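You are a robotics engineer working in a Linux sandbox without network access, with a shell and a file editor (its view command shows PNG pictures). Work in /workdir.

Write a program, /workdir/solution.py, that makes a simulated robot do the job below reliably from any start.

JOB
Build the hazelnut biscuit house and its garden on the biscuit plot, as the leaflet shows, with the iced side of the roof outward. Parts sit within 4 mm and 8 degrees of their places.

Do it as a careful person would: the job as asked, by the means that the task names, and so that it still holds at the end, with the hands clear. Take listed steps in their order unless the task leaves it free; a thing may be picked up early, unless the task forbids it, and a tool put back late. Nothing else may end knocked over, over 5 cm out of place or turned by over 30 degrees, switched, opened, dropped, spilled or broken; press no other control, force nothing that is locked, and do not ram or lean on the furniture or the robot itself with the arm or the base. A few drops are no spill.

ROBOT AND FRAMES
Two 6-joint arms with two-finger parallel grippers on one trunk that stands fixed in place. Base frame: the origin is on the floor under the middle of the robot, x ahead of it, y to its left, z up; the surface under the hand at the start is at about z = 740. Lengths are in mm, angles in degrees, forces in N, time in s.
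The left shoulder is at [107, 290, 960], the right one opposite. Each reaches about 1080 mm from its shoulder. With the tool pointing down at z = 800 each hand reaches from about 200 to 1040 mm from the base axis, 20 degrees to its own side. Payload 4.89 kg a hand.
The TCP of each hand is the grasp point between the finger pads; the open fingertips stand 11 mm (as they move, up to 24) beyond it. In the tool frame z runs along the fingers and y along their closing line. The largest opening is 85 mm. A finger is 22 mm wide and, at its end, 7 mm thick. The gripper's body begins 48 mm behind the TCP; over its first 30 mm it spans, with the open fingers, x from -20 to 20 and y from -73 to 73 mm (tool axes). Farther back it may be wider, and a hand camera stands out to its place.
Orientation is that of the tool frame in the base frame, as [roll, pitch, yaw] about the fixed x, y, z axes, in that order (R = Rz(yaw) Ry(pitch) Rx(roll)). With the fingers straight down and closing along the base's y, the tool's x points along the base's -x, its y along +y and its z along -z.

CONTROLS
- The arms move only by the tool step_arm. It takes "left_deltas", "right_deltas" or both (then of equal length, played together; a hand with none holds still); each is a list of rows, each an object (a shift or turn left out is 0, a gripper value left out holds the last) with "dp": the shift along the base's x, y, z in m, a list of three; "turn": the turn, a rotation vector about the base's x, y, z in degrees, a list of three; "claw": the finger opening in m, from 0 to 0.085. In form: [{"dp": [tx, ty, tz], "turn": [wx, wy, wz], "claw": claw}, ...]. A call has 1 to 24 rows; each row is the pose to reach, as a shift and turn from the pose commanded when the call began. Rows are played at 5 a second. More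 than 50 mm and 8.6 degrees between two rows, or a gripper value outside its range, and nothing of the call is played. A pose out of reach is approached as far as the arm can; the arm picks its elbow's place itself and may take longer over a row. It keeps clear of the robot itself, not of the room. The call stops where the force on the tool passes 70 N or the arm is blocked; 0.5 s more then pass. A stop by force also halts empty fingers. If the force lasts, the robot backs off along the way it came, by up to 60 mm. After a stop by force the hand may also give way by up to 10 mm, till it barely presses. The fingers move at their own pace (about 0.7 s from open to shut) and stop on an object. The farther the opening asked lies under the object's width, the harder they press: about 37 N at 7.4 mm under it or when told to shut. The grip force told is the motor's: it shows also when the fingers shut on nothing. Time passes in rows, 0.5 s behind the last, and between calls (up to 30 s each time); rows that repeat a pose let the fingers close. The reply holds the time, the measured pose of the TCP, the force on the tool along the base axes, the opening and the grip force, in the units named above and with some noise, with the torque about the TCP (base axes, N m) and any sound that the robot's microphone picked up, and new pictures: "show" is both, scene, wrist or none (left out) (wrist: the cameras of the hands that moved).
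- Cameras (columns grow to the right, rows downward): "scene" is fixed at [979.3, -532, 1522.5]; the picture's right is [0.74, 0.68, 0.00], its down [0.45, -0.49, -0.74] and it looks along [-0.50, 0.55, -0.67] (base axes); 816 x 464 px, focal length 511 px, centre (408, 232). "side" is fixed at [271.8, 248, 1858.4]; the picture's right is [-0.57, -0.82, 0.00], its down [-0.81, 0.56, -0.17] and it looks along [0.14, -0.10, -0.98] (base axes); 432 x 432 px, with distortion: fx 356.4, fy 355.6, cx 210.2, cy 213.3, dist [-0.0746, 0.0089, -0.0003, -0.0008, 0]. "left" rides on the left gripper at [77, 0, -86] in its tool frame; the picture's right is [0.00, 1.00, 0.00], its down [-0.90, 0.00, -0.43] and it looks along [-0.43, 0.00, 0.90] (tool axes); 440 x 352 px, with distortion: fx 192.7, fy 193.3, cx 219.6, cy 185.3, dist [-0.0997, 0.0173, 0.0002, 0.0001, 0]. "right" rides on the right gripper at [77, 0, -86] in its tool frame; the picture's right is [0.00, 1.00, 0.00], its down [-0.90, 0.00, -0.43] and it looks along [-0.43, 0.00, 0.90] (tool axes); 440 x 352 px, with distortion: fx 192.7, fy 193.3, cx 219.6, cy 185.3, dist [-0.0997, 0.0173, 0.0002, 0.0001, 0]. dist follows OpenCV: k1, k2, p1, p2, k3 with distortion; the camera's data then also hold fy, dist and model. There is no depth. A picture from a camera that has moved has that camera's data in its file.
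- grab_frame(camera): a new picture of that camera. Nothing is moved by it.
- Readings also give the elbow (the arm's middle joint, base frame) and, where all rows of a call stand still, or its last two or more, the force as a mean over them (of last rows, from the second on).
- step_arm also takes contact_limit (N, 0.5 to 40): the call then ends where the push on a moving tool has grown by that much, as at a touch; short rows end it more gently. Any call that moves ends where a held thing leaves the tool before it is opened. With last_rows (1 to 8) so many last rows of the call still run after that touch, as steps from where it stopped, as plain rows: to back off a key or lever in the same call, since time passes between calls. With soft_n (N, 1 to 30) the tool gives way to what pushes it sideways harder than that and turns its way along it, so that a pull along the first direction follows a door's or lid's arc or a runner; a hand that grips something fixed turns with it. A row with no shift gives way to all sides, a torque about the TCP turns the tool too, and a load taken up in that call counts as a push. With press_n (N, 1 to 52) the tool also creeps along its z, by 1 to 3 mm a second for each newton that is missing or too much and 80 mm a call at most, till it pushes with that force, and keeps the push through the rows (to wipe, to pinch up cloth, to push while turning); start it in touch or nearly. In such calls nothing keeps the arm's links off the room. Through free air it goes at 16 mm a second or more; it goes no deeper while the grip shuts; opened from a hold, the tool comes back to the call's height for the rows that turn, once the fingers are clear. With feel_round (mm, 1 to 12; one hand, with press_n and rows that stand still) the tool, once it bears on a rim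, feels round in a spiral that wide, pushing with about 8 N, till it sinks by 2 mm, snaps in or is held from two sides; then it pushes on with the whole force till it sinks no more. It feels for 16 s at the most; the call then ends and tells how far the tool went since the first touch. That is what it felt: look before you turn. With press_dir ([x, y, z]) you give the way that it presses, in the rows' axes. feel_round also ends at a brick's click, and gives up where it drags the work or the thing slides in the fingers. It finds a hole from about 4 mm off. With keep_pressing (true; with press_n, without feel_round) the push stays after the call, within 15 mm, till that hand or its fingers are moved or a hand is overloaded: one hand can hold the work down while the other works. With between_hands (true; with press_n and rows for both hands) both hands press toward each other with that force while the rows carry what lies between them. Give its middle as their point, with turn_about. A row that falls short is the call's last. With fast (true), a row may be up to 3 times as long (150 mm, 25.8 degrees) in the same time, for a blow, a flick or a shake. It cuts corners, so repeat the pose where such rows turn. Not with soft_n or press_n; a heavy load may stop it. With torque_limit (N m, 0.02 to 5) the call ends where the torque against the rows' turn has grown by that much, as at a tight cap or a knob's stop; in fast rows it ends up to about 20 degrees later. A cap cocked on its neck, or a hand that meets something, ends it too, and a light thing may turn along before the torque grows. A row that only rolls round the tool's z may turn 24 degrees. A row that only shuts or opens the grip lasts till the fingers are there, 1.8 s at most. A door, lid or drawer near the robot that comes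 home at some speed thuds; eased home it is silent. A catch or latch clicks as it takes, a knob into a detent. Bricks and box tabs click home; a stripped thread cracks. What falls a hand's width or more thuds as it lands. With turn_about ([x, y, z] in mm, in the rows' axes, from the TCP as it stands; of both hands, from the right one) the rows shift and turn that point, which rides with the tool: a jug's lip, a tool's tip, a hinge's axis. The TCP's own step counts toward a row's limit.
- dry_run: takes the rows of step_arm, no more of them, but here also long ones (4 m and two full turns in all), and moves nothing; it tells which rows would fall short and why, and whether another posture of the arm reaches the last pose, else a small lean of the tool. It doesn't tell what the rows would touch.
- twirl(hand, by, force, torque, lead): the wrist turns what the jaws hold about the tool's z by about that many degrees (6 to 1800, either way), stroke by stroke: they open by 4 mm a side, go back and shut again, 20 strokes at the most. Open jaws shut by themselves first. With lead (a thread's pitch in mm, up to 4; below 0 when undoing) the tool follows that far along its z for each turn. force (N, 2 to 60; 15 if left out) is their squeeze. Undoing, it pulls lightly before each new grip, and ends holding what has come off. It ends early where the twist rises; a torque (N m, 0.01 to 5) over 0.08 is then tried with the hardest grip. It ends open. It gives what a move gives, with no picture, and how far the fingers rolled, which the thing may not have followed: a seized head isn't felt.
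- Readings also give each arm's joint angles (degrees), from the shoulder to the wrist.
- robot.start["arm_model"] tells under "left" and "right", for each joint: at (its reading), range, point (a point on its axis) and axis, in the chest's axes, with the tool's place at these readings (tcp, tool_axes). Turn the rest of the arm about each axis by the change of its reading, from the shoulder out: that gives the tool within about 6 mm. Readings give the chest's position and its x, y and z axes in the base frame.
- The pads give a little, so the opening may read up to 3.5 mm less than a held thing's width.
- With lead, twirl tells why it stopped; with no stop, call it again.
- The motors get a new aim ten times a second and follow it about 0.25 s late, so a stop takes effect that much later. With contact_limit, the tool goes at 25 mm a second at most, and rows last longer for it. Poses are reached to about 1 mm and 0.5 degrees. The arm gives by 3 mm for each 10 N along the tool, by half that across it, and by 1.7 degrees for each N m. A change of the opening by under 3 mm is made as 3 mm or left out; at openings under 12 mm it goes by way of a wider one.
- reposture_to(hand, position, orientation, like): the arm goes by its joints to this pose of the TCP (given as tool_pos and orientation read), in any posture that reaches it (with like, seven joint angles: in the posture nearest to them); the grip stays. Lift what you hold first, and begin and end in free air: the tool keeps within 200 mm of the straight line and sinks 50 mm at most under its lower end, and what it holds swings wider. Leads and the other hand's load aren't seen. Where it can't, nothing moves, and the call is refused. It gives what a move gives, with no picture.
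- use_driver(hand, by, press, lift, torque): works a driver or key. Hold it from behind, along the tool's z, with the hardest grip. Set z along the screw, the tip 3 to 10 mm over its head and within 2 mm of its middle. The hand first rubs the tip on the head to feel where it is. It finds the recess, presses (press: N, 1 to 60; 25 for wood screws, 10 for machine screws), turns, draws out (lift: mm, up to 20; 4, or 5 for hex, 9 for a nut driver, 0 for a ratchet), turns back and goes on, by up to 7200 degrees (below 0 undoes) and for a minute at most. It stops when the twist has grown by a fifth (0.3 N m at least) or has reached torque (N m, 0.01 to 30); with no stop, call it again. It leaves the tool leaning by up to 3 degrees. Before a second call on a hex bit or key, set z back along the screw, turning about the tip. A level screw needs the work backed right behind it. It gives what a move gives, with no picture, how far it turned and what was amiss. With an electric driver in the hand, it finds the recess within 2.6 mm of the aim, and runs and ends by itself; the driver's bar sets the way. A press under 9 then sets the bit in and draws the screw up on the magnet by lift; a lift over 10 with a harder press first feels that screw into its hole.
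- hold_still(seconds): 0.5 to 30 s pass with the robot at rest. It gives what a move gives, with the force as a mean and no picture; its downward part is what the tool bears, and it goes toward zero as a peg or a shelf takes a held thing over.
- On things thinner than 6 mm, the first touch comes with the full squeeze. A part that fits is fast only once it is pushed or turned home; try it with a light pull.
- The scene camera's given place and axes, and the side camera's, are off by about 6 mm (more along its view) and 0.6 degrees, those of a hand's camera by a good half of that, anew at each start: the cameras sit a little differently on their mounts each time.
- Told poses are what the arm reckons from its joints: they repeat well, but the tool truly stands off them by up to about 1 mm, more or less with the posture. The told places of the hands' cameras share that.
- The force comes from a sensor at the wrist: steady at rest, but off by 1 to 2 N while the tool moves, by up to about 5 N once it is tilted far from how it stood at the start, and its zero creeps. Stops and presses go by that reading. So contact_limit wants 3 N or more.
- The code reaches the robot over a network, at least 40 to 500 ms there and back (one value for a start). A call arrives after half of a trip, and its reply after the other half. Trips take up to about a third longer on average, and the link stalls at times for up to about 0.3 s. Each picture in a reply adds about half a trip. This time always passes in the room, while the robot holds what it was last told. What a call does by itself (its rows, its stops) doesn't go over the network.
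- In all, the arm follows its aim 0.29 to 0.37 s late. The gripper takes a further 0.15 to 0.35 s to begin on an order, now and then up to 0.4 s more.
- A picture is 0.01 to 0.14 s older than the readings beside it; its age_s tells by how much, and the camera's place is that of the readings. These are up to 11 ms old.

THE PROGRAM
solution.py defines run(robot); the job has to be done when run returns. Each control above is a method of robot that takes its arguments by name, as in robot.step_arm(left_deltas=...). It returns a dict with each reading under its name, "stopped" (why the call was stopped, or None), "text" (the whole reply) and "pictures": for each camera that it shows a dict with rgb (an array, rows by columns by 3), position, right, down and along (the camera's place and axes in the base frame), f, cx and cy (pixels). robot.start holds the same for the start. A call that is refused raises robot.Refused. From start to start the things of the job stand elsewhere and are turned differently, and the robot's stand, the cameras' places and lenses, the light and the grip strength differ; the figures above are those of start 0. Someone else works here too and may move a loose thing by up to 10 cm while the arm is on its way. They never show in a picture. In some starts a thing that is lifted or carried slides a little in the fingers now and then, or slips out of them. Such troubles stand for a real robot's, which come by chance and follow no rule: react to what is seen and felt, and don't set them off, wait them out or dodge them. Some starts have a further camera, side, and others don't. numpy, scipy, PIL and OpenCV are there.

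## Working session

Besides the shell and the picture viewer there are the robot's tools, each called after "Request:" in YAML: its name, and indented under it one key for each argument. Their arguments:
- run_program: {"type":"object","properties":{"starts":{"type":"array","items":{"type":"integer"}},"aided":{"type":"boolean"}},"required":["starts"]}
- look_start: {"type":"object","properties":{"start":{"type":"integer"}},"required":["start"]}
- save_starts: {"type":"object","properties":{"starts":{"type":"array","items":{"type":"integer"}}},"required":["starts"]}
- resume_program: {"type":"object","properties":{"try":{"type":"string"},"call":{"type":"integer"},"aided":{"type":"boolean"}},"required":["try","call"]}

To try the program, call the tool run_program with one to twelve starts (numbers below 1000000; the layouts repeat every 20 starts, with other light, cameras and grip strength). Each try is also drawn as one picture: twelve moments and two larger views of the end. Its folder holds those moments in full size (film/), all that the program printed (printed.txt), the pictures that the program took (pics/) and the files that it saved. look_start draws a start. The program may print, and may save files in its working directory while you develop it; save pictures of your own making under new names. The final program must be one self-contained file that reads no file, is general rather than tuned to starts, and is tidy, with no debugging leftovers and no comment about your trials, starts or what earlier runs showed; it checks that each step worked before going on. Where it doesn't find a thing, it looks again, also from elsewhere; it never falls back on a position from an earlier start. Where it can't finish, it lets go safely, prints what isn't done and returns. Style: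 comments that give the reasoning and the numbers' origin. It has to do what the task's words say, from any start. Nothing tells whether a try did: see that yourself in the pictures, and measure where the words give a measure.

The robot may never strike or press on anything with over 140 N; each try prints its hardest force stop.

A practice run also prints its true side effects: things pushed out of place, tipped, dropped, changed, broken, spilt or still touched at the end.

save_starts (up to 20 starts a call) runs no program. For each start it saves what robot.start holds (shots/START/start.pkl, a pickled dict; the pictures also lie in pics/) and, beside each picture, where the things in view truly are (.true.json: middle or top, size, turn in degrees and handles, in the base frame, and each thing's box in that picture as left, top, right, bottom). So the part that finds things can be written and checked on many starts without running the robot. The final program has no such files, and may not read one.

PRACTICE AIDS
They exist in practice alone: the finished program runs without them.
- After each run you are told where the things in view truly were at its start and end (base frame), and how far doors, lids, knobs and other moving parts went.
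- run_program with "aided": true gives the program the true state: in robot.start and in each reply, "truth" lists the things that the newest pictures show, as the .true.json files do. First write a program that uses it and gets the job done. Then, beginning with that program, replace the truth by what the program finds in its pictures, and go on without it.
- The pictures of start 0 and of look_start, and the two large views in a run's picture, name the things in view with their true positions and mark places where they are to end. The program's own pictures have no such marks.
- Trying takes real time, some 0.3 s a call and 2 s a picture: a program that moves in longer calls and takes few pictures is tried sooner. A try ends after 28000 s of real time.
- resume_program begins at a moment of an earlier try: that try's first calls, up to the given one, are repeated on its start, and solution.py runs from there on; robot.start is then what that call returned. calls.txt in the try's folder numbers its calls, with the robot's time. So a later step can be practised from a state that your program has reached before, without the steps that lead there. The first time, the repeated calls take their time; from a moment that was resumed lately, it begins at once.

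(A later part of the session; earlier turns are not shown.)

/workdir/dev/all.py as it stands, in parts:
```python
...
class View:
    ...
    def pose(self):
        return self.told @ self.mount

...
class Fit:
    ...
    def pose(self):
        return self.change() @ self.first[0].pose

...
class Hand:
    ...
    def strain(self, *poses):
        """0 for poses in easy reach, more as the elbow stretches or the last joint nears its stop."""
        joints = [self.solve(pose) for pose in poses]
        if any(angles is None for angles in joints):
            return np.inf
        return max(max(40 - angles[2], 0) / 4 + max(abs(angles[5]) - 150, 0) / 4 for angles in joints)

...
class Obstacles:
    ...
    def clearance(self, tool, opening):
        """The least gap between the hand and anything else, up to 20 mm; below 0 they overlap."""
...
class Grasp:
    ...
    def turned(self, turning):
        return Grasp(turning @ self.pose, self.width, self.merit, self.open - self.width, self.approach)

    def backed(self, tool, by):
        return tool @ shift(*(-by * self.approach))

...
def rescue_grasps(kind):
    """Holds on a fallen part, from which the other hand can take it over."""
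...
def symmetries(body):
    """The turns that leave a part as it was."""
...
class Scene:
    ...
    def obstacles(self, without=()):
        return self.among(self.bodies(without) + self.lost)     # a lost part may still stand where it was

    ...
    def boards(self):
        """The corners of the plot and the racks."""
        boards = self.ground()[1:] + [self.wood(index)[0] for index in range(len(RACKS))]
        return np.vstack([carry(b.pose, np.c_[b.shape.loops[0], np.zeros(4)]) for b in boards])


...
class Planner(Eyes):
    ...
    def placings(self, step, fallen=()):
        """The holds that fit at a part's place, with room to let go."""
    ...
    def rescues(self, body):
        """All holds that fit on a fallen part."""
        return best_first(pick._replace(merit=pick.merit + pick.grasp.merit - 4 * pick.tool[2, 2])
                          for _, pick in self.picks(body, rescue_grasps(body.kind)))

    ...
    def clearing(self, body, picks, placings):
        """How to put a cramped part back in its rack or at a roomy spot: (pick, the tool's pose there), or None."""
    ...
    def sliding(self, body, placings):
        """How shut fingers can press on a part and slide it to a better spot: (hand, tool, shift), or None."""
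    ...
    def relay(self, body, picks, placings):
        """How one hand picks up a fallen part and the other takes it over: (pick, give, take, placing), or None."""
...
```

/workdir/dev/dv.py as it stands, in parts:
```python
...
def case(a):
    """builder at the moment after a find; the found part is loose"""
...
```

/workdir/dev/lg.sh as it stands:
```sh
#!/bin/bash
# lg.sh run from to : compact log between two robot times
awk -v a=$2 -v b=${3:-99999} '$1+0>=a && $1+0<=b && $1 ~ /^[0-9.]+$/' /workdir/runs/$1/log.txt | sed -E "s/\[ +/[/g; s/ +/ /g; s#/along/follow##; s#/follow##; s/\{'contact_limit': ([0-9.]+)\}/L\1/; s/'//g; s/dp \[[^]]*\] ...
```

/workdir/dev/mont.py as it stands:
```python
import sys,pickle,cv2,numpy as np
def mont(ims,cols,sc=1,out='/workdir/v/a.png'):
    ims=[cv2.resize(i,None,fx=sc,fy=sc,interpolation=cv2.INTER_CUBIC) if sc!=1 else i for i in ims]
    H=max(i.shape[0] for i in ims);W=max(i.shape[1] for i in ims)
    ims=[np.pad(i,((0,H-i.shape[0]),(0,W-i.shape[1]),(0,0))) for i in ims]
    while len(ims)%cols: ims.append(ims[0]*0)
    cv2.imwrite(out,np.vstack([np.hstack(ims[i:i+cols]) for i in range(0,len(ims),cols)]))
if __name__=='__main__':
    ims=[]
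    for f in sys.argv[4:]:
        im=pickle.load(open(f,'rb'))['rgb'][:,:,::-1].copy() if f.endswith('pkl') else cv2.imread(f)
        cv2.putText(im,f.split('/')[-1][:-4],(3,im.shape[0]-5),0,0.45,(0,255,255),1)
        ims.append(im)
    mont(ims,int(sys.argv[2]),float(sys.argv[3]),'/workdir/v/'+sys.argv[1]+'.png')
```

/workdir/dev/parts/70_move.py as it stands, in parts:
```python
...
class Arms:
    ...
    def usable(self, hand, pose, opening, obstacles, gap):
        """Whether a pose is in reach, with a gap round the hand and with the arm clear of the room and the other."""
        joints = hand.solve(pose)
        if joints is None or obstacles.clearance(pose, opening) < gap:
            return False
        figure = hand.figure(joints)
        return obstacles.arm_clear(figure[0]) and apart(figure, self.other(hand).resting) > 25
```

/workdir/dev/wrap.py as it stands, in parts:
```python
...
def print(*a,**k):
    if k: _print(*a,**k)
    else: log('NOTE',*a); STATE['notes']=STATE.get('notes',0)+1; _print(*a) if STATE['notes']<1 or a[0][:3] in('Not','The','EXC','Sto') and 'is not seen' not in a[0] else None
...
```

```bash
cd /workdir/dev; cat parts/50_plan.py
```

```text
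# ----------------------------------------------------------------------------- keeping clear

@functools.lru_cache(64)
def gripper_points(opening):
    """Points on the edges of the hand's boxes, about 9 mm apart."""
    points = []
    for least, most in gripper_boxes(opening):
        axes = [np.linspace(a, b, int((b - a) / 9) + 2) for a, b in zip(least, most)]
        lattice = grid(*axes)
        points.append(lattice[((lattice == least) | (lattice == most)).sum(1) >= 2])
    return np.vstack(points)


class Obstacles:
    """What stands on the table, for testing poses and for planning ways over it."""

    CELL = 3.0                                      # maps have 400 x 600 cells, which covers the arms' reach
    CORNER = np.array([0.0, -900.0])

    def __init__(self, bodies, table, boards):
        self.bodies, self.table, self.boards = bodies, table, boards
        self.far = boards[:, 0].max() + 25
        self.points = np.vstack([carry(b.pose, b.shape.points) for b in bodies])

    def leaflet_gap(self, points):
        """The leaflet stands somewhere beyond x = `far`; it leans back 30 degrees and is 270 mm tall."""
        height = points[..., 2] - self.table
        return np.maximum((self.far - points[..., 0]) * 0.866 + height / 2, height - 270)

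    def clearance(self, tool, opening):
        """The least gap between the hand and anything else, up to 20 mm; below 0 they overlap."""
        boxes = gripper_boxes(opening)
        corners = carry(tool, np.vstack([grid(*zip(*corners)) for corners in boxes]))
        gap = min(20.0, corners[:, 2].min() - self.table, self.leaflet_gap(corners).min() + 10)
        local = carry(inverse(tool), self.points)
        local = local[(abs(local - (22, 0, -62)) < (100, 90, 108)).all(1)]      # a box 20 mm round the hand
        if len(local):
            outside = np.maximum(boxes[:, :1] - local, local - boxes[:, 1:])
            gap = min(gap, (np.linalg.norm(np.maximum(outside, 0), axis=2) + np.minimum(outside.max(2), 0)).min())
        for body in self.bodies:
            if np.linalg.norm(body.centre - tool[:3, 3]) < body.shape.radius + 130:
                gap = min(gap, body.distance(corners).min())
        return float(gap)

    def wall_gap(self, points):
        """The least distance to the wall, 225 mm beyond the left rack, and to its window sill.

        The sill juts out by 60 mm, from 190 to 240 mm over the table.
        """
        to_wall, height = self.boards[:, 1].max() + 225 - points[:, 1], points[:, 2] - self.table
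        to_sill = np.hypot(np.maximum(to_wall - 60, 0), np.maximum(abs(height - 215) - 25, 0))
        return min(to_wall.min(), to_sill.min())

    def arm_clear(self, links):
        """Whether an arm, given as points along its middle, keeps off the room and off what is on the table.

        Its joints stand out 60 mm from those points, and swing out some more on the way to a pose.
        """
        if self.leaflet_gap(links).min() < 55 or self.wall_gap(links) < 85:
            return False
        low = links[links[:, 2] < self.points[:, 2].max() + 65]
        return not len(low) or (low[:, 2].min() > self.table + 70
                                and np.linalg.norm(low[:, None] - self.points[::3], axis=2).min() > 65)

    def cells(self, points):
        index = ((points[..., :2] - self.CORNER) / self.CELL).astype(int)
        return np.clip(index[..., 0], 0, 399), np.clip(index[..., 1], 0, 599)

    def heights(self, margin):
        """The height of the highest thing within a margin of each place."""
        beyond = self.CORNER[0] + np.arange(400) * self.CELL - self.far
        heights = np.tile(self.table + np.clip(beyond * 1.73, 0, 270)[:, None], 600).astype(np.float32)
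        points = np.vstack([self.points] + [carry(b.pose, b.shape.core) for b in self.bodies])
        # The boards' points lie too far apart to cover them.
        tops = [carry(body.pose, np.c_[body.shape.loops[0], np.full(4, body.shape.high)])
                for body in self.bodies if body.shape.radius > 150]
        for top in sorted(tops, key=lambda top: top[0, 2]):
            cv2.fillConvexPoly(heights, np.c_[self.cells(top)[::-1]].astype(np.int32), float(top[0, 2]))
        np.maximum.at(heights, self.cells(points), points[:, 2])
        size = 2 * round(margin / self.CELL) + 1
        return cv2.dilate(heights, cv2.getStructuringElement(cv2.MORPH_ELLIPSE, (size, size)))

    def over(self, stances, cloud, heights, gap):
        """The stances raised till a cloud of tool points clears the heights, climbing 1 in 1 at most."""
        poses = stance_poses(stances)
        points = cloud @ np.swapaxes(poses[:, :3, :3], 1, 2) + poses[:, None, :3, 3]
        need = stances[:, 2] + np.maximum((heights[self.cells(points)] + gap - points[..., 2]).max(1), 0)
        steps = np.diff(stances, axis=0)
        run = np.append(0, np.cumsum(np.linalg.norm(steps[:, :2], axis=1) + np.linalg.norm(steps[:, 3:], axis=1) / 2))
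        raised = stances.copy()
        raised[:, 2] = (need[None] - abs(run[:, None] - run[None])).max(1)
        return raised, points + (raised - stances)[:, None, :3]

    def in_the_open(self, stance, opening):
        """A stance, drawn back along the fingers till nothing overhangs the hand."""
        pose = stance_poses(stance)[0]
        least = min(self.clearance(pose, opening), 4) - 1
        for back in range(0, 120, 15):
            tool = pose @ shift(z=-back)
            if all(self.clearance(moved(tool, UP * up), opening) >= least for up in range(0, 120, 15)):
                return np.r_[tool[:3, 3], stance[3:]]
        return stance

    def free_way(self, start, goal, opening):
        """A way for an empty hand: straight, and 20 mm over everything."""
        first, last = self.in_the_open(start, opening), self.in_the_open(goal, opening)
        count = int(np.linalg.norm(last[:2] - first[:2]) / 8 + np.linalg.norm(last[3:] - first[3:]) / 4) + 2
        raised, _ = self.over(np.linspace(first, last, count), gripper_points(opening), self.heights(15), 20)
        return np.vstack([start, first, raised, last, goal])

    def margins(self):
        """For each place, how far it lies inside the boards' common outline; there surely is table under that."""
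        inside = np.zeros((400, 600), np.uint8)
        cv2.fillConvexPoly(inside, cv2.convexHull(np.c_[self.cells(self.boards)[::-1]].astype(np.int32)), 1)
        return cv2.distanceTransform(inside, cv2.DIST_L2, 3) * self.CELL

    def hazards(self):
        """For each place, how bad it is if a part falls there: among others, or near the table's edge."""
        return 2.0 * (self.heights(24) > self.table + 32) + 4 * np.exp(-self.margins() / 25)

    def crowding(self, points):
        """For each set of points of a flat part: the level that it would lie at, and how badly it would lie."""
        cells = self.cells(points)
        under = self.heights(0)[cells]
        level = under.max(1)
        hemmed = sum(np.minimum(self.heights(margin)[cells].max(1) - level, 25) for margin in (16, 35)) / 2
        return level, (hemmed + level - np.percentile(under, 35, axis=1) + (level - self.table) / 10
                       + 100 * (self.margins()[cells] == 0).mean(1))

    def low_way(self, hand, pose):
        """A way for a hand with a part: short and low, over the boards and not over other parts.

        A part that slips then only topples where it can be picked up again.  It goes just so
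        high that it leaves the fingers before it lands, lest it be dragged along.
        """
        start, goal = hand.stance(), hand.stance(pose)
        own = thinned(carry(hand.load.pose, hand.load.shape.points), 150)
        cloud = np.vstack([own + (0, 0, max(hand.depth - 10, 3)), gripper_points(hand.opening)])
        heights, hazard = self.heights(8), self.hazards()

        def way(corners, turning, count):
            run = np.append(0, np.cumsum(np.linalg.norm(np.diff(corners, axis=0), axis=1) + 1e-3))
            share = np.linspace(0, 1, count)
            turned = np.clip((share - turning[0]) / (turning[1] - turning[0]), 0, 1)
            stances = start + turned[:, None] * (goal - start)
            stances[:, :2] = np.array([np.interp(share * run[-1], run, c) for c in corners.T]).T
            stances[1:-1, 2] = self.table
            return self.over(stances, cloud, heights, 15)

        def cost(choice):
            stances, points = way(*choice, 36)
            steps, points = np.diff(stances, axis=0), points[1:, :len(own)]
            time = np.maximum(np.linalg.norm(steps[:, :3], axis=1), 4 * np.linalg.norm(steps[:, 3:], axis=1))
            risk = 1 + (points[..., 2].min(1) - self.table) / 40 + hazard[self.cells(points)].mean(1)
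            return time @ risk + (stances[0, 2] - start[2] + stances[-1, 2] - goal[2]) * risk.max()

        # It may leave along its row in the rack, come in from any side, and turn early or late.
        lane = unit(stance_poses(start)[0, :2, 0])
        lane *= np.sign(lane @ (goal - start)[:2])
        exits = [start[:2] + lane * length for length in (0, 70, 140, 210)]
        entries = [goal[:2]] + [goal[:2] + offset for radius in (80, 170) for offset in ring(0, 0, radius, 8)]
        ways = [np.array([start[:2], a, b, goal[:2]]) for a in exits for b in entries]
        ways = sorted(ways, key=lambda corners: cost((corners, (0.3, 0.9))))[:7] + ways[:1]
        choices = sorted(itertools.product(ways, [(0, 1), (0.3, 0.9), (0.2, 0.6), (0.5, 1), (0, 0.4)]), key=cost)
        for most, choice in itertools.product((6, 100), choices):
            stances = way(*choice, 140)[0]
            if hand.strain(*stance_poses(stances[::10])) < most:
                return np.vstack([start, stances, goal])
        raise Trouble("there is no way within reach")


# ----------------------------------------------------------------------------- grasps

SHUT_TIP = fingertip(7)
GAPE = 14.0                                 # how much wider than a part the jaws come down on it
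RODS = {"post": 12.0, "roll": 12.0, "chimney": 18.0}


class Grasp:
    """A hold on a part: `pose` is the tool's pose in the part's frame, `approach` its way in, in the tool's."""

    def __init__(self, pose, width, merit, gape=GAPE, approach=(0, 0, 1)):
        self.pose, self.width, self.merit, self.approach = pose, width, merit, np.array(approach, float)
        self.open = min(width + gape, 85.0)

    def turned(self, turning):
        return Grasp(turning @ self.pose, self.width, self.merit, self.open - self.width, self.approach)

    def backed(self, tool, by):
        return tool @ shift(*(-by * self.approach))

    def stand_off(self, kind):
        """How far back along the approach the open fingers are clear of the part."""
        points = carry(inverse(self.pose), SHAPES[kind].points)
        corners = grid([-11, 11], [0], [fingertip(self.width)])
        return (corners @ self.approach).max() - (points[abs(points[:, 0]) < 45] @ self.approach).min() + 8


def from_top(level, offset=0.0, lean=0.0):
    """The tool pose that pinches a standing part by its faces, with the tips at a level."""
    return shift(offset, 0, level) @ turn(y=lean) @ DOWN @ shift(z=-SHUT_TIP)


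# Levels of the fingertips on each part, the deepest and so the firmest first.  The pads are 38 mm
# long, and the tips have to stay over the racks' rails and over the parts that it is slotted onto.
TIP_LEVELS = {"wall": (28, 35, 42), "doorway gable": (80, 87, 94), "window gable": (80, 87, 94),
              "door": (12, 19, 26), "foot": (8, 15), "crown": (49, 52), "fence": (6, 12), "post": (12, 20, 28),
              "chimney": (88, 95, 102)}


def placing_grasps(step):
    """The holds by which a part can be put in its place."""
    kind, width = step.kind, RODS.get(step.kind, 7.0)
    if kind == "roll":                              # the tips must stay over the roof's edges
        return [Grasp(turn(y=-90) @ from_top(-4, offset), width, -abs(offset) / 8) for offset in (0, -18, 18, -36, 36)]
    if kind == "roof":                              # only one face is iced, so the camera's side is a choice
        return [Grasp(from_top(48.5 - (30 if step.release is step.place else 16)) @ turn(z=flip), width, 0)
                for flip in (0, 180)]
    return [Grasp(from_top(level, offset, lean), width, -rank - abs(lean) / 6 - abs(offset) / 8)
            for rank, level in enumerate(TIP_LEVELS[kind])
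            for offset in ((0, -18, 18) if kind == "wall" else (0,))
            for lean in ((0, -12, 12, -22, 22) if kind == "door" else (0, -12, 12))]


# Opposite edges, as (x, z, x, z), by which a part that lies flat can be pinched.  Gables and roofs
# are wider than the jaws: they are taken with a finger in the doorway, or with its corner in the
# window or the peg holes.  On the firs' slanting edges the 22 mm wide pads bear on the branch tips.
EDGE_PAIRS = {
    "wall": [(x, -9 * (x < 30), x, 65) for x in (0, 17, 46)],
    "doorway gable": [(14, 16, 64, 16), (0, 41.7, 0, 120)],
    "window gable": [(0, 0, 0, 54.5), (0, 74.5, 0, 120)],
    "roof": [(-41.6, 0, 41.6, 0), (50.4, 0, 68, 0)],
    "door": [(-14, z, 14, z) for z in (8, 18, 28)] + [(0, -9, 0, 45)],
    "foot": [(-26, 1.5, 26, 1.5), (0, -9, 0, 46), (-21, 24, 21, 24)],
    "crown": [(-26, 1.5, 26, 1.5), (0, 0, 0, 76), (-21.5, 25, 21.5, 25), (-15, 49, 15, 49)],
    "fence": [(-30, 12, 30, 12), (0, -9, 0, 32), (15, -9, 15, 32)],
    "post": [(-6, z, 6, z) for z in (-3, 2, 20, 38)],
    "roll": [(-6, z, 6, z) for z in (-50, -25, 25, 50)],
    "chimney": [(-9, z, 9, z) for z in (56, 35, 5)]}


def midplane(kind):
    """Points 2 mm apart in a part's x-z plane."""
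    flat = grid(span(70, 2), [0], span(130, 2))
    return flat[SHAPES[kind].distance(flat) < 0]


@functools.lru_cache(None)
def face_pinches(kind):
    """Holds by the faces from all round, for a part that leans or overhangs."""
    flat, grasps = midplane(kind), []
    for angle, offset, depth in itertools.product(range(0, 360, 15), (0, -15, 15, -30, 30), (24, 14)):
        base = frame(flat.mean(0)) @ turn(y=angle)
        x, _, z = carry(inverse(base), flat).T
        z = z[abs(x - offset) < 11]
        if len(z) and 4 * np.sum(z > z.max() - depth) > 150:            # square millimetres between the pads
            grasps += [Grasp(base @ from_top(z.max() - depth, offset) @ turn(z=flip), RODS.get(kind, 7.0),
                             depth / 10 - abs(offset) / 12 - 2) for flip in (0, 180)]
    return grasps


@functools.lru_cache(None)
def edge_pinches(kind):
    """Holds by opposite edges with the fingers nearly in the part's plane, for one that stands close by another."""
    alone, grasps = Obstacles([part(kind, np.eye(4))], -1e4, np.zeros((1, 3))), []
    for (x1, z1, x2, z2), face, camera, tilt in itertools.product(EDGE_PAIRS[kind], (1, -1), (1, -1), (-65, 65, 90)):
        a, b = np.array([x1, 0, z1], float), np.array([x2, 0, z2], float)
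        width, y, z = np.linalg.norm(b - a), camera * unit(b - a), np.array([0, -face, 0.0])
        tool = frame((a + b) / 2, np.c_[np.cross(y, z), y, z]) @ turn(y=tilt) @ shift(z=9 - fingertip(width))
        if min(alone.clearance(tool @ shift(z=-back), min(width + 8, 85)) for back in (0, 12, 25)) > 2:
            grasps.append(Grasp(tool, width, -4, 8))
    return grasps


@functools.lru_cache(None)
def rescue_grasps(kind):
    """Holds on a fallen part, from which the other hand can take it over."""
    thickness, flat, grasps = RODS.get(kind, 7.0), midplane(kind), []
    alone = Obstacles([part(kind, np.eye(4))], -1e4, np.zeros((1, 3)))
    for x1, z1, x2, z2 in EDGE_PAIRS[kind]:
        a, b = np.array([x1, 0, z1], float), np.array([x2, 0, z2], float)
        width = np.linalg.norm(b - a)
        lever = np.linalg.norm(np.cross(unit(b - a), flat.mean(0) - a)) * len(flat) / 2400    # 1 for a gable
        for face, camera, tilt, spare in itertools.product((1, -1), (1, -1), (0, -30, 30), (1, -2)):
            y, z = camera * unit(b - a), np.array([0, -face, 0.0])
            level = frame((a + b) / 2 + z * (thickness / 2 - spare), np.c_[np.cross(y, z), y, z])
            # Tilted by 30 degrees, a finger dips in with a corner 5.5 mm under its tip's middle, 6 mm aside.
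            tool = level @ shift(tilt / 5, 0, -5.5 * bool(tilt)) @ turn(y=tilt) @ shift(z=-fingertip(width))
            gapes = [gape for gape in (GAPE, 10, 6.5, 1.8) if width + gape <= 85
                     and alone.clearance(tool, width + gape) > min(gape / 2 - 1, 1.5)]
            for gape in gapes[:1] + [gape for gape in gapes[1:] if gape == 6.5]:
                merit = -abs(tilt) / 15 - spare / 3 - lever / 12 - 8 / gape
                grasps.append(Grasp(tool, width, merit, gape, turn(y=tilt)[2, :3]))
    return grasps + face_pinches(kind) + edge_pinches(kind)


def symmetries(body):
    """The turns that leave a part as it was."""
    if body.kind == "roof":
        return [np.eye(4), turn(y=180)]
    if body.kind == "roll":
        return [turn(z=angle) @ flip for angle in range(0, 360, 90) for flip in (np.eye(4), turn(180))]
    return [turn(z=angle) for angle in range(0, 360, {"post": 45, "chimney": 90}.get(body.kind, 180))]


# ----------------------------------------------------------------------------- the leaflet's steps

class Step:
    """A part's place on the plot, and how it gets there.

    It goes in along `way_out`, first touching `entry` mm from `release`, where it is let go.
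    """

    def __init__(self, name, kind, place, entry=9.0, way_out=(0, 0, 1), release=None):
        self.name, self.kind, self.place, self.entry = name, kind, place, entry
        self.way_out = unit(np.array(way_out, float))
        self.release = place if release is None else release
        self.slack = 4.5 if kind == "roof" else 7.0         # how far the jaws open to let go

    def after(self, built):
        """The step as it has to be done once these others are built.

        The second roof panel has no room for a finger under its top edge.  It is set on the pegs
        with that edge 15 mm up (9.5 degrees about the gables' eave corners) and then let down.
        """
        if self.kind != "roof" or not any(step.kind == "roof" for step in built):
            return self
        tipped = self.place @ shift(0, -3.5, -39.1) @ turn(-9.5) @ shift(0, 3.5, 40.3)
        return Step(self.name, self.kind, self.place, 6.0, self.way_out, tipped)


def sits(body, place):
    """Whether a part is at its place; the job allows 4 mm and 8 degrees."""
    _, face, axis = (body.pose[:3, :3] * place[:3, :3]).sum(0)
    face = 1.0 if body.kind in RODS else face if body.kind == "roof" else abs(face)
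    axis = abs(axis) if body.kind in ("roof", "roll", "chimney") else axis
    return (min(face, axis) > np.cos(np.radians(7.5))
            and np.linalg.norm(body.centre - carry(place, body.shape.centre)) < 3.7)


def roof_step(name, side):
    """A roof panel lies on the gables' 45 degree edges, its iced face (+y) outward."""
    place = shift(side * 35.5, 15, 84.5) @ turn(z=-90 * side) @ turn(45) @ shift(y=3.5)
    return Step(name, "roof", place, 12.0, (side, 0, 1))


# The order is the leaflet's.  Places follow from the plot's slots and the parts' notches; a gable's
# notches first meet the walls 65 mm up, a crown's meet its foot 46 mm up, and tabs are 9 mm long.
LENGTHWISE = turn(z=90)
STEPS = [
    Step("left wall", "wall", shift(-48, 15) @ LENGTHWISE), Step("right wall", "wall", shift(48, 15) @ LENGTHWISE),
    Step("doorway gable", "doorway gable", shift(0, -31), 65), Step("window gable", "window gable", shift(0, 61), 65),
    Step("door", "door", shift(-20, -51) @ LENGTHWISE),
    roof_step("left roof panel", -1), roof_step("right roof panel", 1),
    Step("ridge roll", "roll", shift(0, 15, 126) @ turn(90), 0, release=shift(0, 15, 129) @ turn(90)),
    Step("chimney", "chimney", shift(32, 100)),
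    Step("left fir foot", "foot", shift(-112, 60)), Step("right fir foot", "foot", shift(112, 60)),
    Step("left fir crown", "crown", shift(-112, 60) @ LENGTHWISE, 46),
    Step("right fir crown", "crown", shift(112, 60) @ LENGTHWISE, 46),
    Step("left side fence", "fence", shift(-132, -35) @ LENGTHWISE),
    Step("right side fence", "fence", shift(132, -35) @ LENGTHWISE),
    Step("left front fence", "fence", shift(-85, -100)), Step("right front fence", "fence", shift(85, -100)),
    Step("left gate post", "post", shift(-26, -100)), Step("right gate post", "post", shift(26, -100))]
```

```bash
cd /workdir/dev; cat > t.py <<'E'
from dv import *
E,b,body,step=case('041s204:84')
sc=b.scene
print(body.kind,body.centre,body.pose)
print('boards',sc.boards())
ob=sc.obstacles([body])
gs=rescue_grasps('foot'); print(len(gs))
from collections import Counter
C=Counter()
for given,flip in itertools.product(gs,symmetries(body)):
    grasp=given.turned(flip); tool=body.pose@grasp.pose
    if tool[2,2]>-0.45: C['dir']+=1; continue
    c=ob.clearance(tool,grasp.width)
    if c<0.3: C['clear']+=1; continue
    down,*above=(ob.clearance(grasp.backed(tool,by),grasp.open) for by in (0,4,18,35))
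    if min(down,*above)<0.3: C['open']+=1; continue
    h=b.hands[1]
    u=b.usable(h,tool,grasp.open,ob,0); s=h.strain(tool,grasp.backed(tool,60))
    C['ok',u,np.isfinite(s)]+=1
    print(round(grasp.width,1),tool[:3,2],tool[:3,1],u,s)
print(C)
P=b.placings(step,[body]); print(len(P),Counter(p.hand.side for p in P))
R=b.rescues(body); print(len(R),Counter(p.hand.side for p in R))
print(b.relay(body,R,P))
t=time.time();print(b.clearing(body,R,P),time.time()-t)
t=time.time();print(b.sliding(body,P),time.time()-t)
E
python t.py; cat parts/70_move.py | sed -n 1,75p
```

```text
foot [599.4  352.84 753.33] [[ -0.97  -0.1   -0.21 603.29]
 [  0.23  -0.38  -0.9  369.4 ]
 [  0.01  -0.92   0.39 746.05]
 [  0.     0.     0.     1.  ]]
boards [[ 684.41   50.04  760.  ]
 [ 365.36   25.33  760.  ]
 [ 385.44 -233.89  760.  ]
 [ 704.49 -209.18  760.  ]
 [ 374.42 -515.4   748.  ]
 [ 676.87 -468.97  748.  ]
 [ 644.71 -259.43  748.  ]
 [ 342.25 -305.86  748.  ]
 [ 345.08  135.32  748.  ]
 [ 650.85  123.3   748.  ]
 [ 659.41  341.13  748.  ]
 [ 353.65  353.15  748.  ]]
420
52.0 [ 0.02  0.12 -0.99] [ 0.97 -0.23 -0.01] False 0.0
52.0 [ 0.02  0.12 -0.99] [ 0.97 -0.23 -0.01] False 0.0
52.0 [ 0.02  0.12 -0.99] [ 0.97 -0.23 -0.01] False 0.0
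52.0 [ 0.02  0.12 -0.99] [ 0.97 -0.23 -0.01] False 0.0
52.0 [ 0.02  0.12 -0.99] [-0.97  0.23  0.01] False 0.0
52.0 [ 0.02  0.12 -0.99] [-0.97  0.23  0.01] False 0.0
52.0 [ 0.02  0.12 -0.99] [-0.97  0.23  0.01] False 0.0
52.0 [ 0.02  0.12 -0.99] [-0.97  0.23  0.01] False 0.0
52.0 [-0.19 -0.78 -0.6 ] [-0.97  0.23  0.01] False 0.0
52.0 [-0.19 -0.78 -0.6 ] [-0.97  0.23  0.01] False 0.0
52.0 [ 0.02  0.12 -0.99] [-0.97  0.23  0.01] False 0.0
52.0 [ 0.02  0.12 -0.99] [-0.97  0.23  0.01] False 0.0
52.0 [ 0.02  0.12 -0.99] [-0.97  0.23  0.01] False 0.0
52.0 [ 0.02  0.12 -0.99] [-0.97  0.23  0.01] False 0.0
52.0 [-0.19 -0.78 -0.6 ] [-0.97  0.23  0.01] False 0.0
52.0 [-0.19 -0.78 -0.6 ] [-0.97  0.23  0.01] False 0.0
52.0 [ 0.02  0.12 -0.99] [ 0.97 -0.23 -0.01] False 0.0
52.0 [ 0.02  0.12 -0.99] [ 0.97 -0.23 -0.01] False 0.0
52.0 [ 0.02  0.12 -0.99] [ 0.97 -0.23 -0.01] False 0.0
52.0 [ 0.02  0.12 -0.99] [ 0.97 -0.23 -0.01] False 0.0
42.0 [-0.1  -0.38 -0.92] [ 0.97 -0.23 -0.01] False 0.0
42.0 [-0.1  -0.38 -0.92] [ 0.97 -0.23 -0.01] False 0.0
42.0 [-0.19 -0.78 -0.6 ] [ 0.97 -0.23 -0.01] False 0.0
42.0 [-0.19 -0.78 -0.6 ] [ 0.97 -0.23 -0.01] False 0.0
42.0 [-0.19 -0.78 -0.6 ] [ 0.97 -0.23 -0.01] False 0.0
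42.0 [-0.19 -0.78 -0.6 ] [ 0.97 -0.23 -0.01] False 0.0
42.0 [ 0.02  0.12 -0.99] [ 0.97 -0.23 -0.01] False 0.0
42.0 [ 0.02  0.12 -0.99] [ 0.97 -0.23 -0.01] False 0.0
42.0 [ 0.02  0.12 -0.99] [ 0.97 -0.23 -0.01] False 0.0
42.0 [ 0.02  0.12 -0.99] [ 0.97 -0.23 -0.01] False 0.0
42.0 [-0.1  -0.38 -0.92] [-0.97  0.23  0.01] False 0.0
42.0 [-0.1  -0.38 -0.92] [-0.97  0.23  0.01] False 0.0
42.0 [ 0.02  0.12 -0.99] [-0.97  0.23  0.01] False 0.0
42.0 [ 0.02  0.12 -0.99] [-0.97  0.23  0.01] False 0.0
42.0 [ 0.02  0.12 -0.99] [-0.97  0.23  0.01] False 0.0
42.0 [ 0.02  0.12 -0.99] [-0.97  0.23  0.01] False 0.0
42.0 [-0.19 -0.78 -0.6 ] [-0.97  0.23  0.01] False 0.0
42.0 [-0.19 -0.78 -0.6 ] [-0.97  0.23  0.01] False 0.0
42.0 [-0.19 -0.78 -0.6 ] [-0.97  0.23  0.01] False 0.0
42.0 [-0.19 -0.78 -0.6 ] [-0.97  0.23  0.01] False 0.0
42.0 [-0.1  -0.38 -0.92] [-0.97  0.23  0.01] False 0.0
42.0 [-0.1  -0.38 -0.92] [-0.97  0.23  0.01] False 0.0
42.0 [ 0.02  0.12 -0.99] [-0.97  0.23  0.01] False 0.0
42.0 [ 0.02  0.12 -0.99] [-0.97  0.23  0.01] False 0.0
42.0 [ 0.02  0.12 -0.99] [-0.97  0.23  0.01] False 0.0
42.0 [ 0.02  0.12 -0.99] [-0.97  0.23  0.01] False 0.0
42.0 [-0.19 -0.78 -0.6 ] [-0.97  0.23  0.01] False 0.0
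42.0 [-0.19 -0.78 -0.6 ] [-0.97  0.23  0.01] False 0.0
42.0 [-0.19 -0.78 -0.6 ] [-0.97  0.23  0.01] False 0.0
42.0 [-0.19 -0.78 -0.6 ] [-0.97  0.23  0.01] False 0.0
42.0 [-0.1  -0.38 -0.92] [ 0.97 -0.23 -0.01] False 0.0
42.0 [-0.1  -0.38 -0.92] [ 0.97 -0.23 -0.01] False 0.0
42.0 [-0.19 -0.78 -0.6 ] [ 0.97 -0.23 -0.01] False 0.0
42.0 [-0.19 -0.78 -0.6 ] [ 0.97 -0.23 -0.01] False 0.0
42.0 [-0.19 -0.78 -0.6 ] [ 0.97 -0.23 -0.01] False 0.0
42.0 [-0.19 -0.78 -0.6 ] [ 0.97 -0.23 -0.01] False 0.0
42.0 [ 0.02  0.12 -0.99] [ 0.97 -0.23 -0.01] False 0.0
42.0 [ 0.02  0.12 -0.99] [ 0.97 -0.23 -0.01] False 0.0
42.0 [ 0.02  0.12 -0.99] [ 0.97 -0.23 -0.01] False 0.0
42.0 [ 0.02  0.12 -0.99] [ 0.97 -0.23 -0.01] False 0.0
Counter({'dir': 688, 'clear': 84, ('ok', False, np.True_): 60, 'open': 8})
86 Counter({'right': 47, 'left': 39})
0 Counter()
None
None 2.0351052284240723
(<dv.Hand object at 0x7f1c630f2ad0>, array([[ -0.32,   0.86,  -0.39, 612.27],
       [  0.9 ,   0.41,   0.16, 352.01],
       [  0.3 ,  -0.3 ,  -0.91, 779.17],
       [  0.  ,   0.  ,   0.  ,   1.  ]]), array([-18.48,  -7.65,   0.  ])) 37.65150475502014

# ----------------------------------------------------------------------------- both arms together

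LINK_RADIUS = 55.0      # half the thickness of a forearm, with a little to spare


def apart(figure, other_figure):
    """The least gap between two arms, or between an arm and the other's gripper."""
    (links, gripper), (other_links, other_gripper) = figure, other_figure
    return min(cdist(links, other_links).min() - LINK_RADIUS, cdist(links, other_gripper).min(),
               cdist(other_links, gripper).min()) - LINK_RADIUS


class Arms:
    """As a rule one arm works while the other is parked; where both are out, every way is checked against the other."""

    def __init__(self, robot):
        readings = dict(robot.start)
        self.robot, self.scene = robot, Scene()
        self.hands = [Hand(robot, side, readings) for side in ("right", "left")]

    def other(self, hand):
        return self.hands[hand is self.hands[0]]

    def elbow_room(self, hand, pose):
        """How far an arm at a pose would be from the other one as that stands now."""
        joints, other = hand.reach(pose), self.other(hand)
        return -np.inf if joints is None else apart(hand.figure(joints), other.figure(other.joints))

    def way(self, hand, pose, claw=None, room=25.0):
        """A way for an empty hand over all that stands on the table and round the other arm, or None."""
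        other, opening, obstacles = self.other(hand), max(hand.opening, claw or 0), self.scene.obstacles()
        start, goal = hand.stance(), hand.stance(pose)
        if other.parked:
            return obstacles.free_way(start, goal, opening)
        near = self.scene.among(other.bodies())
        least = min(8.0, near.clearance(hand.pose, opening) - 1)
        room = min(room, self.elbow_room(hand, hand.pose) - 3, self.elbow_room(hand, pose) - 3)
        closer = min(start, goal, key=lambda stance: np.linalg.norm(stance[:3] - other.pose[:3, 3]))
        back, home = -stance_poses(closer)[0, :3, 2], np.array([0, 150 * hand.sign, 50])
        for detour in (0 * UP, 100 * back, 120 * UP, home, 200 * back, home + (-120, 0, 50), home + (120, 0, 50)):
            via = closer + np.append(detour, (0, 0, 0))
            way = np.vstack([obstacles.free_way(start, via, opening), obstacles.free_way(via, goal, opening)])
            poses = paced(way, 100)
            if (hand.solve(stance_poses(via)[0]) is not None
                    and all(near.clearance(pose, opening) >= least for pose in poses)
                    and all(self.elbow_room(hand, pose) >= room for pose in poses) and self.passable(hand, poses)):
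                return way
        return None

    def passable(self, hand, poses):
        """Whether the arm keeps off the wall, by 10 mm at its joints, and off the robot through all these poses."""
        obstacles = self.scene.obstacles()
        now, *gaps = (-np.inf if joints is None else obstacles.wall_gap(hand.figure(joints)[0])
                      for joints in (hand.joints, *map(hand.reach, poses)))
        return min(gaps) > min(70, now - 3) and hand.gets_through(poses)

    def travel(self, hand, pose, claw=None):
        way = self.way(hand, pose, claw)
        if way is None:
            raise Trouble("one arm is in the other's way")
        hand.along(way, 200, claw)

    def park(self, hand):
        """Takes an empty hand away to its own side; if the other one bars the way, that goes first."""
        other = self.other(hand)
        if hand.load is None and not hand.parked:
            if other.load is None and not other.parked and self.way(hand, hand.rest, 85) is None:
                self.travel(other, other.rest)      # without opening, as its fingers may be among parts
            self.travel(hand, hand.rest, 85)

    def bring(self, hand, pose):
        """Carries a held part to a tool pose."""
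        self.park(self.other(hand))
        hand.along(self.scene.obstacles().low_way(hand, pose), 120)
```

```bash
cd /workdir/dev; W=170 ./lg.sh 041_start204 2075 2141 | head -60
```

```text
 2075.0 #1255 picture 356 left find/look_about/views/view
 2075.0 NOTE found foot [578. 169. 775.] up [0.08 0.06 0.99] err None pictures to 356
 2075.0 ===== left fir foot
 2075.0 #1256 l travel 14 -> [350.8 420.2 1099.7] [180. -0.3 179.7] F [-0.9 -0.4 -0.7] w 85.1 0.0 
 2088.7 #1258 r views 19 -> [524.5 105.4 849.8] [176.3 -10.5 87.3] F [-0.7 -0.1 0.1] w 20.3 0.1 
 2093.5 #1259 picture 357 right seize/close_views/views/view
 2093.5 #1261 r views 5 -> [614.5 100.8 856.2] [176.5 -10. 87.8] F [-0.9 0.6 -0.2] w 20.3 0.0 
 2095.6 #1262 picture 358 right seize/close_views/views/view
 2095.6 #1263 r travel 5 -> [571.8 141.8 833.4] [176.3 -10.4 86.7] F [-0.6 0.3 0. ] w 20.3 0.0 
 2097.7 #1264 r close_on/feel 12 L4 -> [574.7 147.8 799.5] [176.3 -10.4 86.7] F [-0.6 0.4 -0.1] w 20.3 0.0 
 2100.8 #1265 r grip/fingers 2 -> [574.5 147.7 799.2] [176.4 -10.4 86.7] F [-1.7 0.6 0.3] w 7.2 3.7 
 2102.4 #1266 r straight 5 -> [601.3 136.7 828.4] [176.3 -10.4 86.7] F [-1.2 0.6 -0.6] w 6.8 3.7 
 2104.4 #1267 r bring 21 -> [673.2 -141.5 840.8] [180. -15.1 -175.7] F [-1.4 0.1 1.4] w 6.8 4.1 
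 2109.7 #1268 picture 359 right run/work/build/view
 2109.7 #1269 r insert/feel 18 L3 -> [673.9 -142.4 808.2] [180. -15.2 -175.2] F [-1.2 0.1 1.1] w 6.8 3.4 TOUCH 16
 2113.8 #1271 l watch 16 -> [670.4 -21.1 826.4] [-127.4 -29.1 -149.6] F [-2.9 -0.7 -1.1] w 85.1 0.0 
 2118.5 #1272 picture 360 left build/insert/watch/view
 2118.5 #1273 r straight 3 -> [674.5 -142.5 820.2] [180. -15.1 -175.2] F [-1.3 0.4 0.3] w 6.8 2.7 
 2120.2 #1274 r insert/feel 13 L3 -> [675.3 -142.3 809.3] [179.6 -9.3 -175.2] F [-1.3 0.7 1. ] w 6.8 3.1 TOUCH 10
 2122.8 #1275 picture 361 left build/insert/watch/view
 2122.8 #1276 r straight 3 -> [675.5 -142.6 821.1] [179.6 -9.3 -175.2] F [-1.2 0.3 0. ] w 6.8 3.4 
 2124.5 #1277 r insert/feel 13 L3 -> [676. -141.4 801.2] [-179.9 -9.5 -175.3] F [-0.9 0.4 2.1] w 6.8 3.0 TOUCH 13
 2128.0 #1278 r let_go/fingers 2 -> [676. -141.4 801.2] [-179.9 -9.5 -175.2] F [-0.9 0.1 0.8] w 13.7 0.0 
 2129.4 #1282 l travel 18 -> [349.9 421.1 1099.8] [179.9 0. -180. ] F [-1.2 0.1 -0.3] w 85.1 0.1 
 2135.0 #1283 r straight 7 -> [682.7 -141.7 840.3] [-179.9 -9.6 -175.3] F [-1.2 0.1 0. ] w 13.7 0.0 
 2137.2 #1285 r views 5 -> [724.1 -182.2 854.8] [179.9 -9.9 -175.6] F [-1.3 0.3 0.4] w 20.7 0.1 
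 2139.1 #1286 picture 362 right build/close_views/views/view
 2139.1 #1288 r views 5 -> [716.2 -92.1 854. ] [-179.8 -9.4 -175.1] F [-1.1 -0.3 0.6] w 20.7 0.0 
```

```bash
cd /workdir/dev; sed -n 75,120p parts/70_move.py; grep -n "def \|^class \|^[A-Z_]* =" parts/40_arm.py parts/60_scene.py parts/65_search.py | cut -c1-150; sed -n '/def figure/,/def strain/p;/def strain/,/^    def [a-z]*(self/p' parts/40_arm.py | head -80
```

```text
        hand.along(self.scene.obstacles().low_way(hand, pose), 120)

    def back_off(self, hand):
        """Draws an empty hand back along its fingers and up, away from whatever lies about them."""
        back, room = hand.pose @ shift(z=-45), min(25.0, self.elbow_room(hand, hand.pose))
        poses = [pose for pose in (back, moved(back, 40 * UP))
                 if hand.solve(pose) is not None and self.elbow_room(hand, pose) >= room]
        if hand.pose[2, 3] < TABLE + 220 and poses and self.passable(hand, poses):
            hand.straight(*poses, speed=60)

    def usable(self, hand, pose, opening, obstacles, gap):
        """Whether a pose is in reach, with a gap round the hand and with the arm clear of the room and the other."""
        joints = hand.solve(pose)
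        if joints is None or obstacles.clearance(pose, opening) < gap:
            return False
        figure = hand.figure(joints)
        return obstacles.arm_clear(figure[0]) and apart(figure, self.other(hand).resting) > 25
parts/40_arm.py:4:DOWN = frame(axes=np.diag([-1.0, 1.0, -1.0]))
parts/40_arm.py:6:CAMERA = frame((77, 0, -86), np.array([[0, 1, 0], [-0.9026, 0, -0.4306], [-0.4306, 0, 0.9026]]).T)
parts/40_arm.py:7:ROW_TIME = 0.2
parts/40_arm.py:8:TURN_SPEED = 40.0       # degrees a second, just under the 8.6 that a row may turn
parts/40_arm.py:9:PARKING = 430.0         # how far to its own side a hand parks where there is room
parts/40_arm.py:12:class Trouble(Exception):
parts/40_arm.py:16:class Stuck(Exception):
parts/40_arm.py:20:class Astray(Trouble):
parts/40_arm.py:23:    def __init__(self, why, body):
parts/40_arm.py:28:def stance_poses(stances):
parts/40_arm.py:39:def paced(stances, speed):
parts/40_arm.py:41:    def lengths(line):
parts/40_arm.py:46:    def resampled(line, marks, at):
parts/40_arm.py:62:class Hand:
parts/40_arm.py:65:    def __init__(self, robot, side, readings):
parts/40_arm.py:80:    def rest_at(self, aside):
parts/40_arm.py:86:    def pose(self):
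parts/40_arm.py:91:    def opening(self):
parts/40_arm.py:95:    def squeeze(self):
parts/40_arm.py:99:    def joints(self):
parts/40_arm.py:103:    def parked(self):
parts/40_arm.py:106:    def chain(self, joints):
parts/40_arm.py:116:    def reach(self, pose):
parts/40_arm.py:131:    def solve(self, pose):
parts/40_arm.py:142:    def strain(self, *poses):
parts/40_arm.py:149:    def figure(self, joints):
parts/40_arm.py:156:    def bodies(self, pose=None):
parts/40_arm.py:162:    def stance(self, pose=None):
parts/40_arm.py:175:    def held(self):
parts/40_arm.py:179:    def depth(self):
parts/40_arm.py:184:    def rows(self, poses, claw=None):
parts/40_arm.py:194:    def gets_through(self, poses):
parts/40_arm.py:199:    def follow(self, poses, claw=None, **options):
parts/40_arm.py:215:    def along(self, stances, speed, claw=None):
parts/40_arm.py:225:    def straight(self, *poses, speed=100.0, claw=None):
parts/40_arm.py:228:    def feel(self, *legs, limit=4.0):
parts/40_arm.py:242:    def fingers(self, claw):
parts/40_arm.py:249:    def view(self, picture=None):
parts/40_arm.py:254:def viewpoint(target, distance, heading=0.0, lean=(0, 0), above=18.0):
parts/60_scene.py:4:TABLE = 740.0                               # from the robot's description
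parts/60_scene.py:5:RACK_FLOOR = TABLE + 8
parts/60_scene.py:6:RAIL_TOP = RACK_FLOOR + 8
parts/60_scene.py:7:PLOT_TOP = TABLE + 20                       # board and biscuit are 10 mm each
parts/60_scene.py:8:LEVELS = (TABLE, RACK_FLOOR, RAIL_TOP, PLOT_TOP)    # what a fallen part may come to rest on
parts/60_scene.py:11:class Scene:
parts/60_scene.py:14:    def __init__(self):
parts/60_scene.py:23:    def step(self):
parts/60_scene.py:27:    def ground(self):
parts/60_scene.py:30:    def house(self):
parts/60_scene.py:33:    def stock(self, index):
parts/60_scene.py:36:    def wood(self, index):
parts/60_scene.py:39:    def spares(self):
parts/60_scene.py:43:    def bodies(self, without=()):
parts/60_scene.py:50:    def obstacles(self, without=()):
parts/60_scene.py:53:    def among(self, bodies):
parts/60_scene.py:56:    def rack_of(self, body):
parts/60_scene.py:64:    def take(self, body):
parts/60_scene.py:71:    def mislay(self, body):
parts/60_scene.py:75:    def slots(self, kind):
parts/60_scene.py:80:    def haunts(self, kind):
parts/60_scene.py:85:    def boards(self):
parts/60_scene.py:91:def colour_cast(views, bodies):
parts/60_scene.py:99:def icing(views, roof, others):
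parts/65_search.py:4:class Votes:
parts/65_search.py:12:    def __init__(self, views, kind, obstacles, place, reach):
parts/65_search.py:34:    def ballot(self, view, known, index):
parts/65_search.py:36:        def spread(mask):
parts/65_search.py:48:    def at(self, points):
parts/65_search.py:52:    def guesses(self, count=6):
parts/65_search.py:67:        def scores(places, spins):
parts/65_search.py:100:    def resting(self):
parts/65_search.py:115:def match(views, body, known):
parts/65_search.py:121:def credence(fit):
parts/65_search.py:136:def worth(fit):
parts/65_search.py:141:def turned_about_centre(body, spin):
parts/65_search.py:145:def search(views, kind, obstacles, place, reach, hints=()):
parts/65_search.py:172:def laid_flat(body):
parts/65_search.py:183:def settled(body, obstacles):
    def strain(self, *poses):
        """0 for poses in easy reach, more as the elbow stretches or the last joint nears its stop."""
        joints = [self.solve(pose) for pose in poses]
        if any(angles is None for angles in joints):
            return np.inf
        return max(max(40 - angles[2], 0) / 4 + max(abs(angles[5]) - 150, 0) / 4 for angles in joints)

    def figure(self, joints):
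    def figure(self, joints):
        """Points along the arm from the elbow to the gripper, and points on the gripper."""
        tool, pivots, _ = self.chain(joints)
        corners = [*pivots[2:5], pivots[5] - 100 * tool[:3, 2], pivots[5]]
        links = [np.linspace(a, b, int(np.linalg.norm(b - a) / 35) + 2) for a, b in zip(corners, corners[1:])]
        return np.vstack(links), carry(tool, gripper_points(40)[::5])

    def bodies(self, pose=None):
        """The hand and what it holds."""
        pose = self.pose if pose is None else pose
        held = [] if self.load is None else [self.load.at(pose @ self.load.pose)]
        return held + [Body("hand", shape, pose) for shape in gripper_shapes(round(self.opening))]

    def stance(self, pose=None):
        """A pose as a stance, its heading counted so that the last joint stays off its stop."""
        joints = self.joints if pose is None else self.solve(pose)
        if joints is None:
            raise Trouble("out of reach")
        pose = self.pose if pose is None else pose
        axis = np.cross([0, 0, 1], -pose[:3, 2])
        lean = unit(axis) * np.degrees(np.arctan2(np.linalg.norm(axis), -pose[2, 2]))
        level = turn(*-lean) @ pose @ DOWN
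        heading, near = np.degrees(np.arctan2(level[1, 0], level[0, 0])), self.sign * (joints[5] - joints[0])
        return np.r_[pose[:3, 3], lean[:2], near + (heading - near + 180) % 360 - 180]

    @property
    def held(self):
        return self.load.at(self.pose @ self.load.pose)

    @property
    def depth(self):
        """How far the held part reaches up between the fingers."""
        points = carry(self.load.pose, self.load.shape.points)
        return fingertip(self.opening) - points[abs(points[:, 0]) < 14, 2].min(initial=20.0)

    def rows(self, poses, claw=None):
        """Poses as the robot takes them."""
        grip = {} if claw is None else {"claw": min(float(claw), 85.0) / 1000}
        rows, last = [], np.zeros(3)
        for by, spin in (between(self.pose, pose) for pose in poses):
            # Past half a turn the shortest rotation flips round, while the rows have to go on as they went.
            last = min(spin, spin - 360 * unit(spin), key=lambda option: np.linalg.norm(option - last))
            rows.append({"dp": (by / 1000).tolist(), "turn": last.tolist(), **grip})
        return {self.side + "_deltas": rows}

    def gets_through(self, poses):
        """Whether the robot would take these poses without meeting itself."""
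        poses = [poses[round(k)] for k in np.linspace(0, len(poses) - 1, min(len(poses), 24))]
        return "fall short" not in self.robot.dry_run(**self.rows(poses))["text"]

    def follow(self, poses, claw=None, **options):
        """Plays rows; False if a touch or an overload ended them."""
        for first in range(0, len(poses), 24):
            try:
                self.readings.update(self.robot.step_arm(**self.rows(poses[first:first + 24], claw), **options))
            except self.robot.Refused as refusal:
                raise Trouble(f"a move was refused ({refusal})") from refusal
            stopped = self.readings["stopped"]
            # Jaws that have lost their part close that last millimetre and press no more.
            if self.load is not None and ("left the tool" in str(stopped) or self.squeeze < (self.firmness - 1) / 5):
                body, self.load = self.held, None
                raise Astray(f"the {body.kind} slipped out of the fingers", body)
            if stopped:
                return False
        return True

    def along(self, stances, speed, claw=None):
        """Goes along a line of stances; after a knock it goes back a little the way it came."""
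        rows = paced(stances, speed)
        if not self.follow(rows + rows[-1:], claw):
            done = np.argmin([np.linalg.norm(np.hstack(between(self.pose, row))) for row in rows])
            self.follow(rows[:done][::-1][:8])
```

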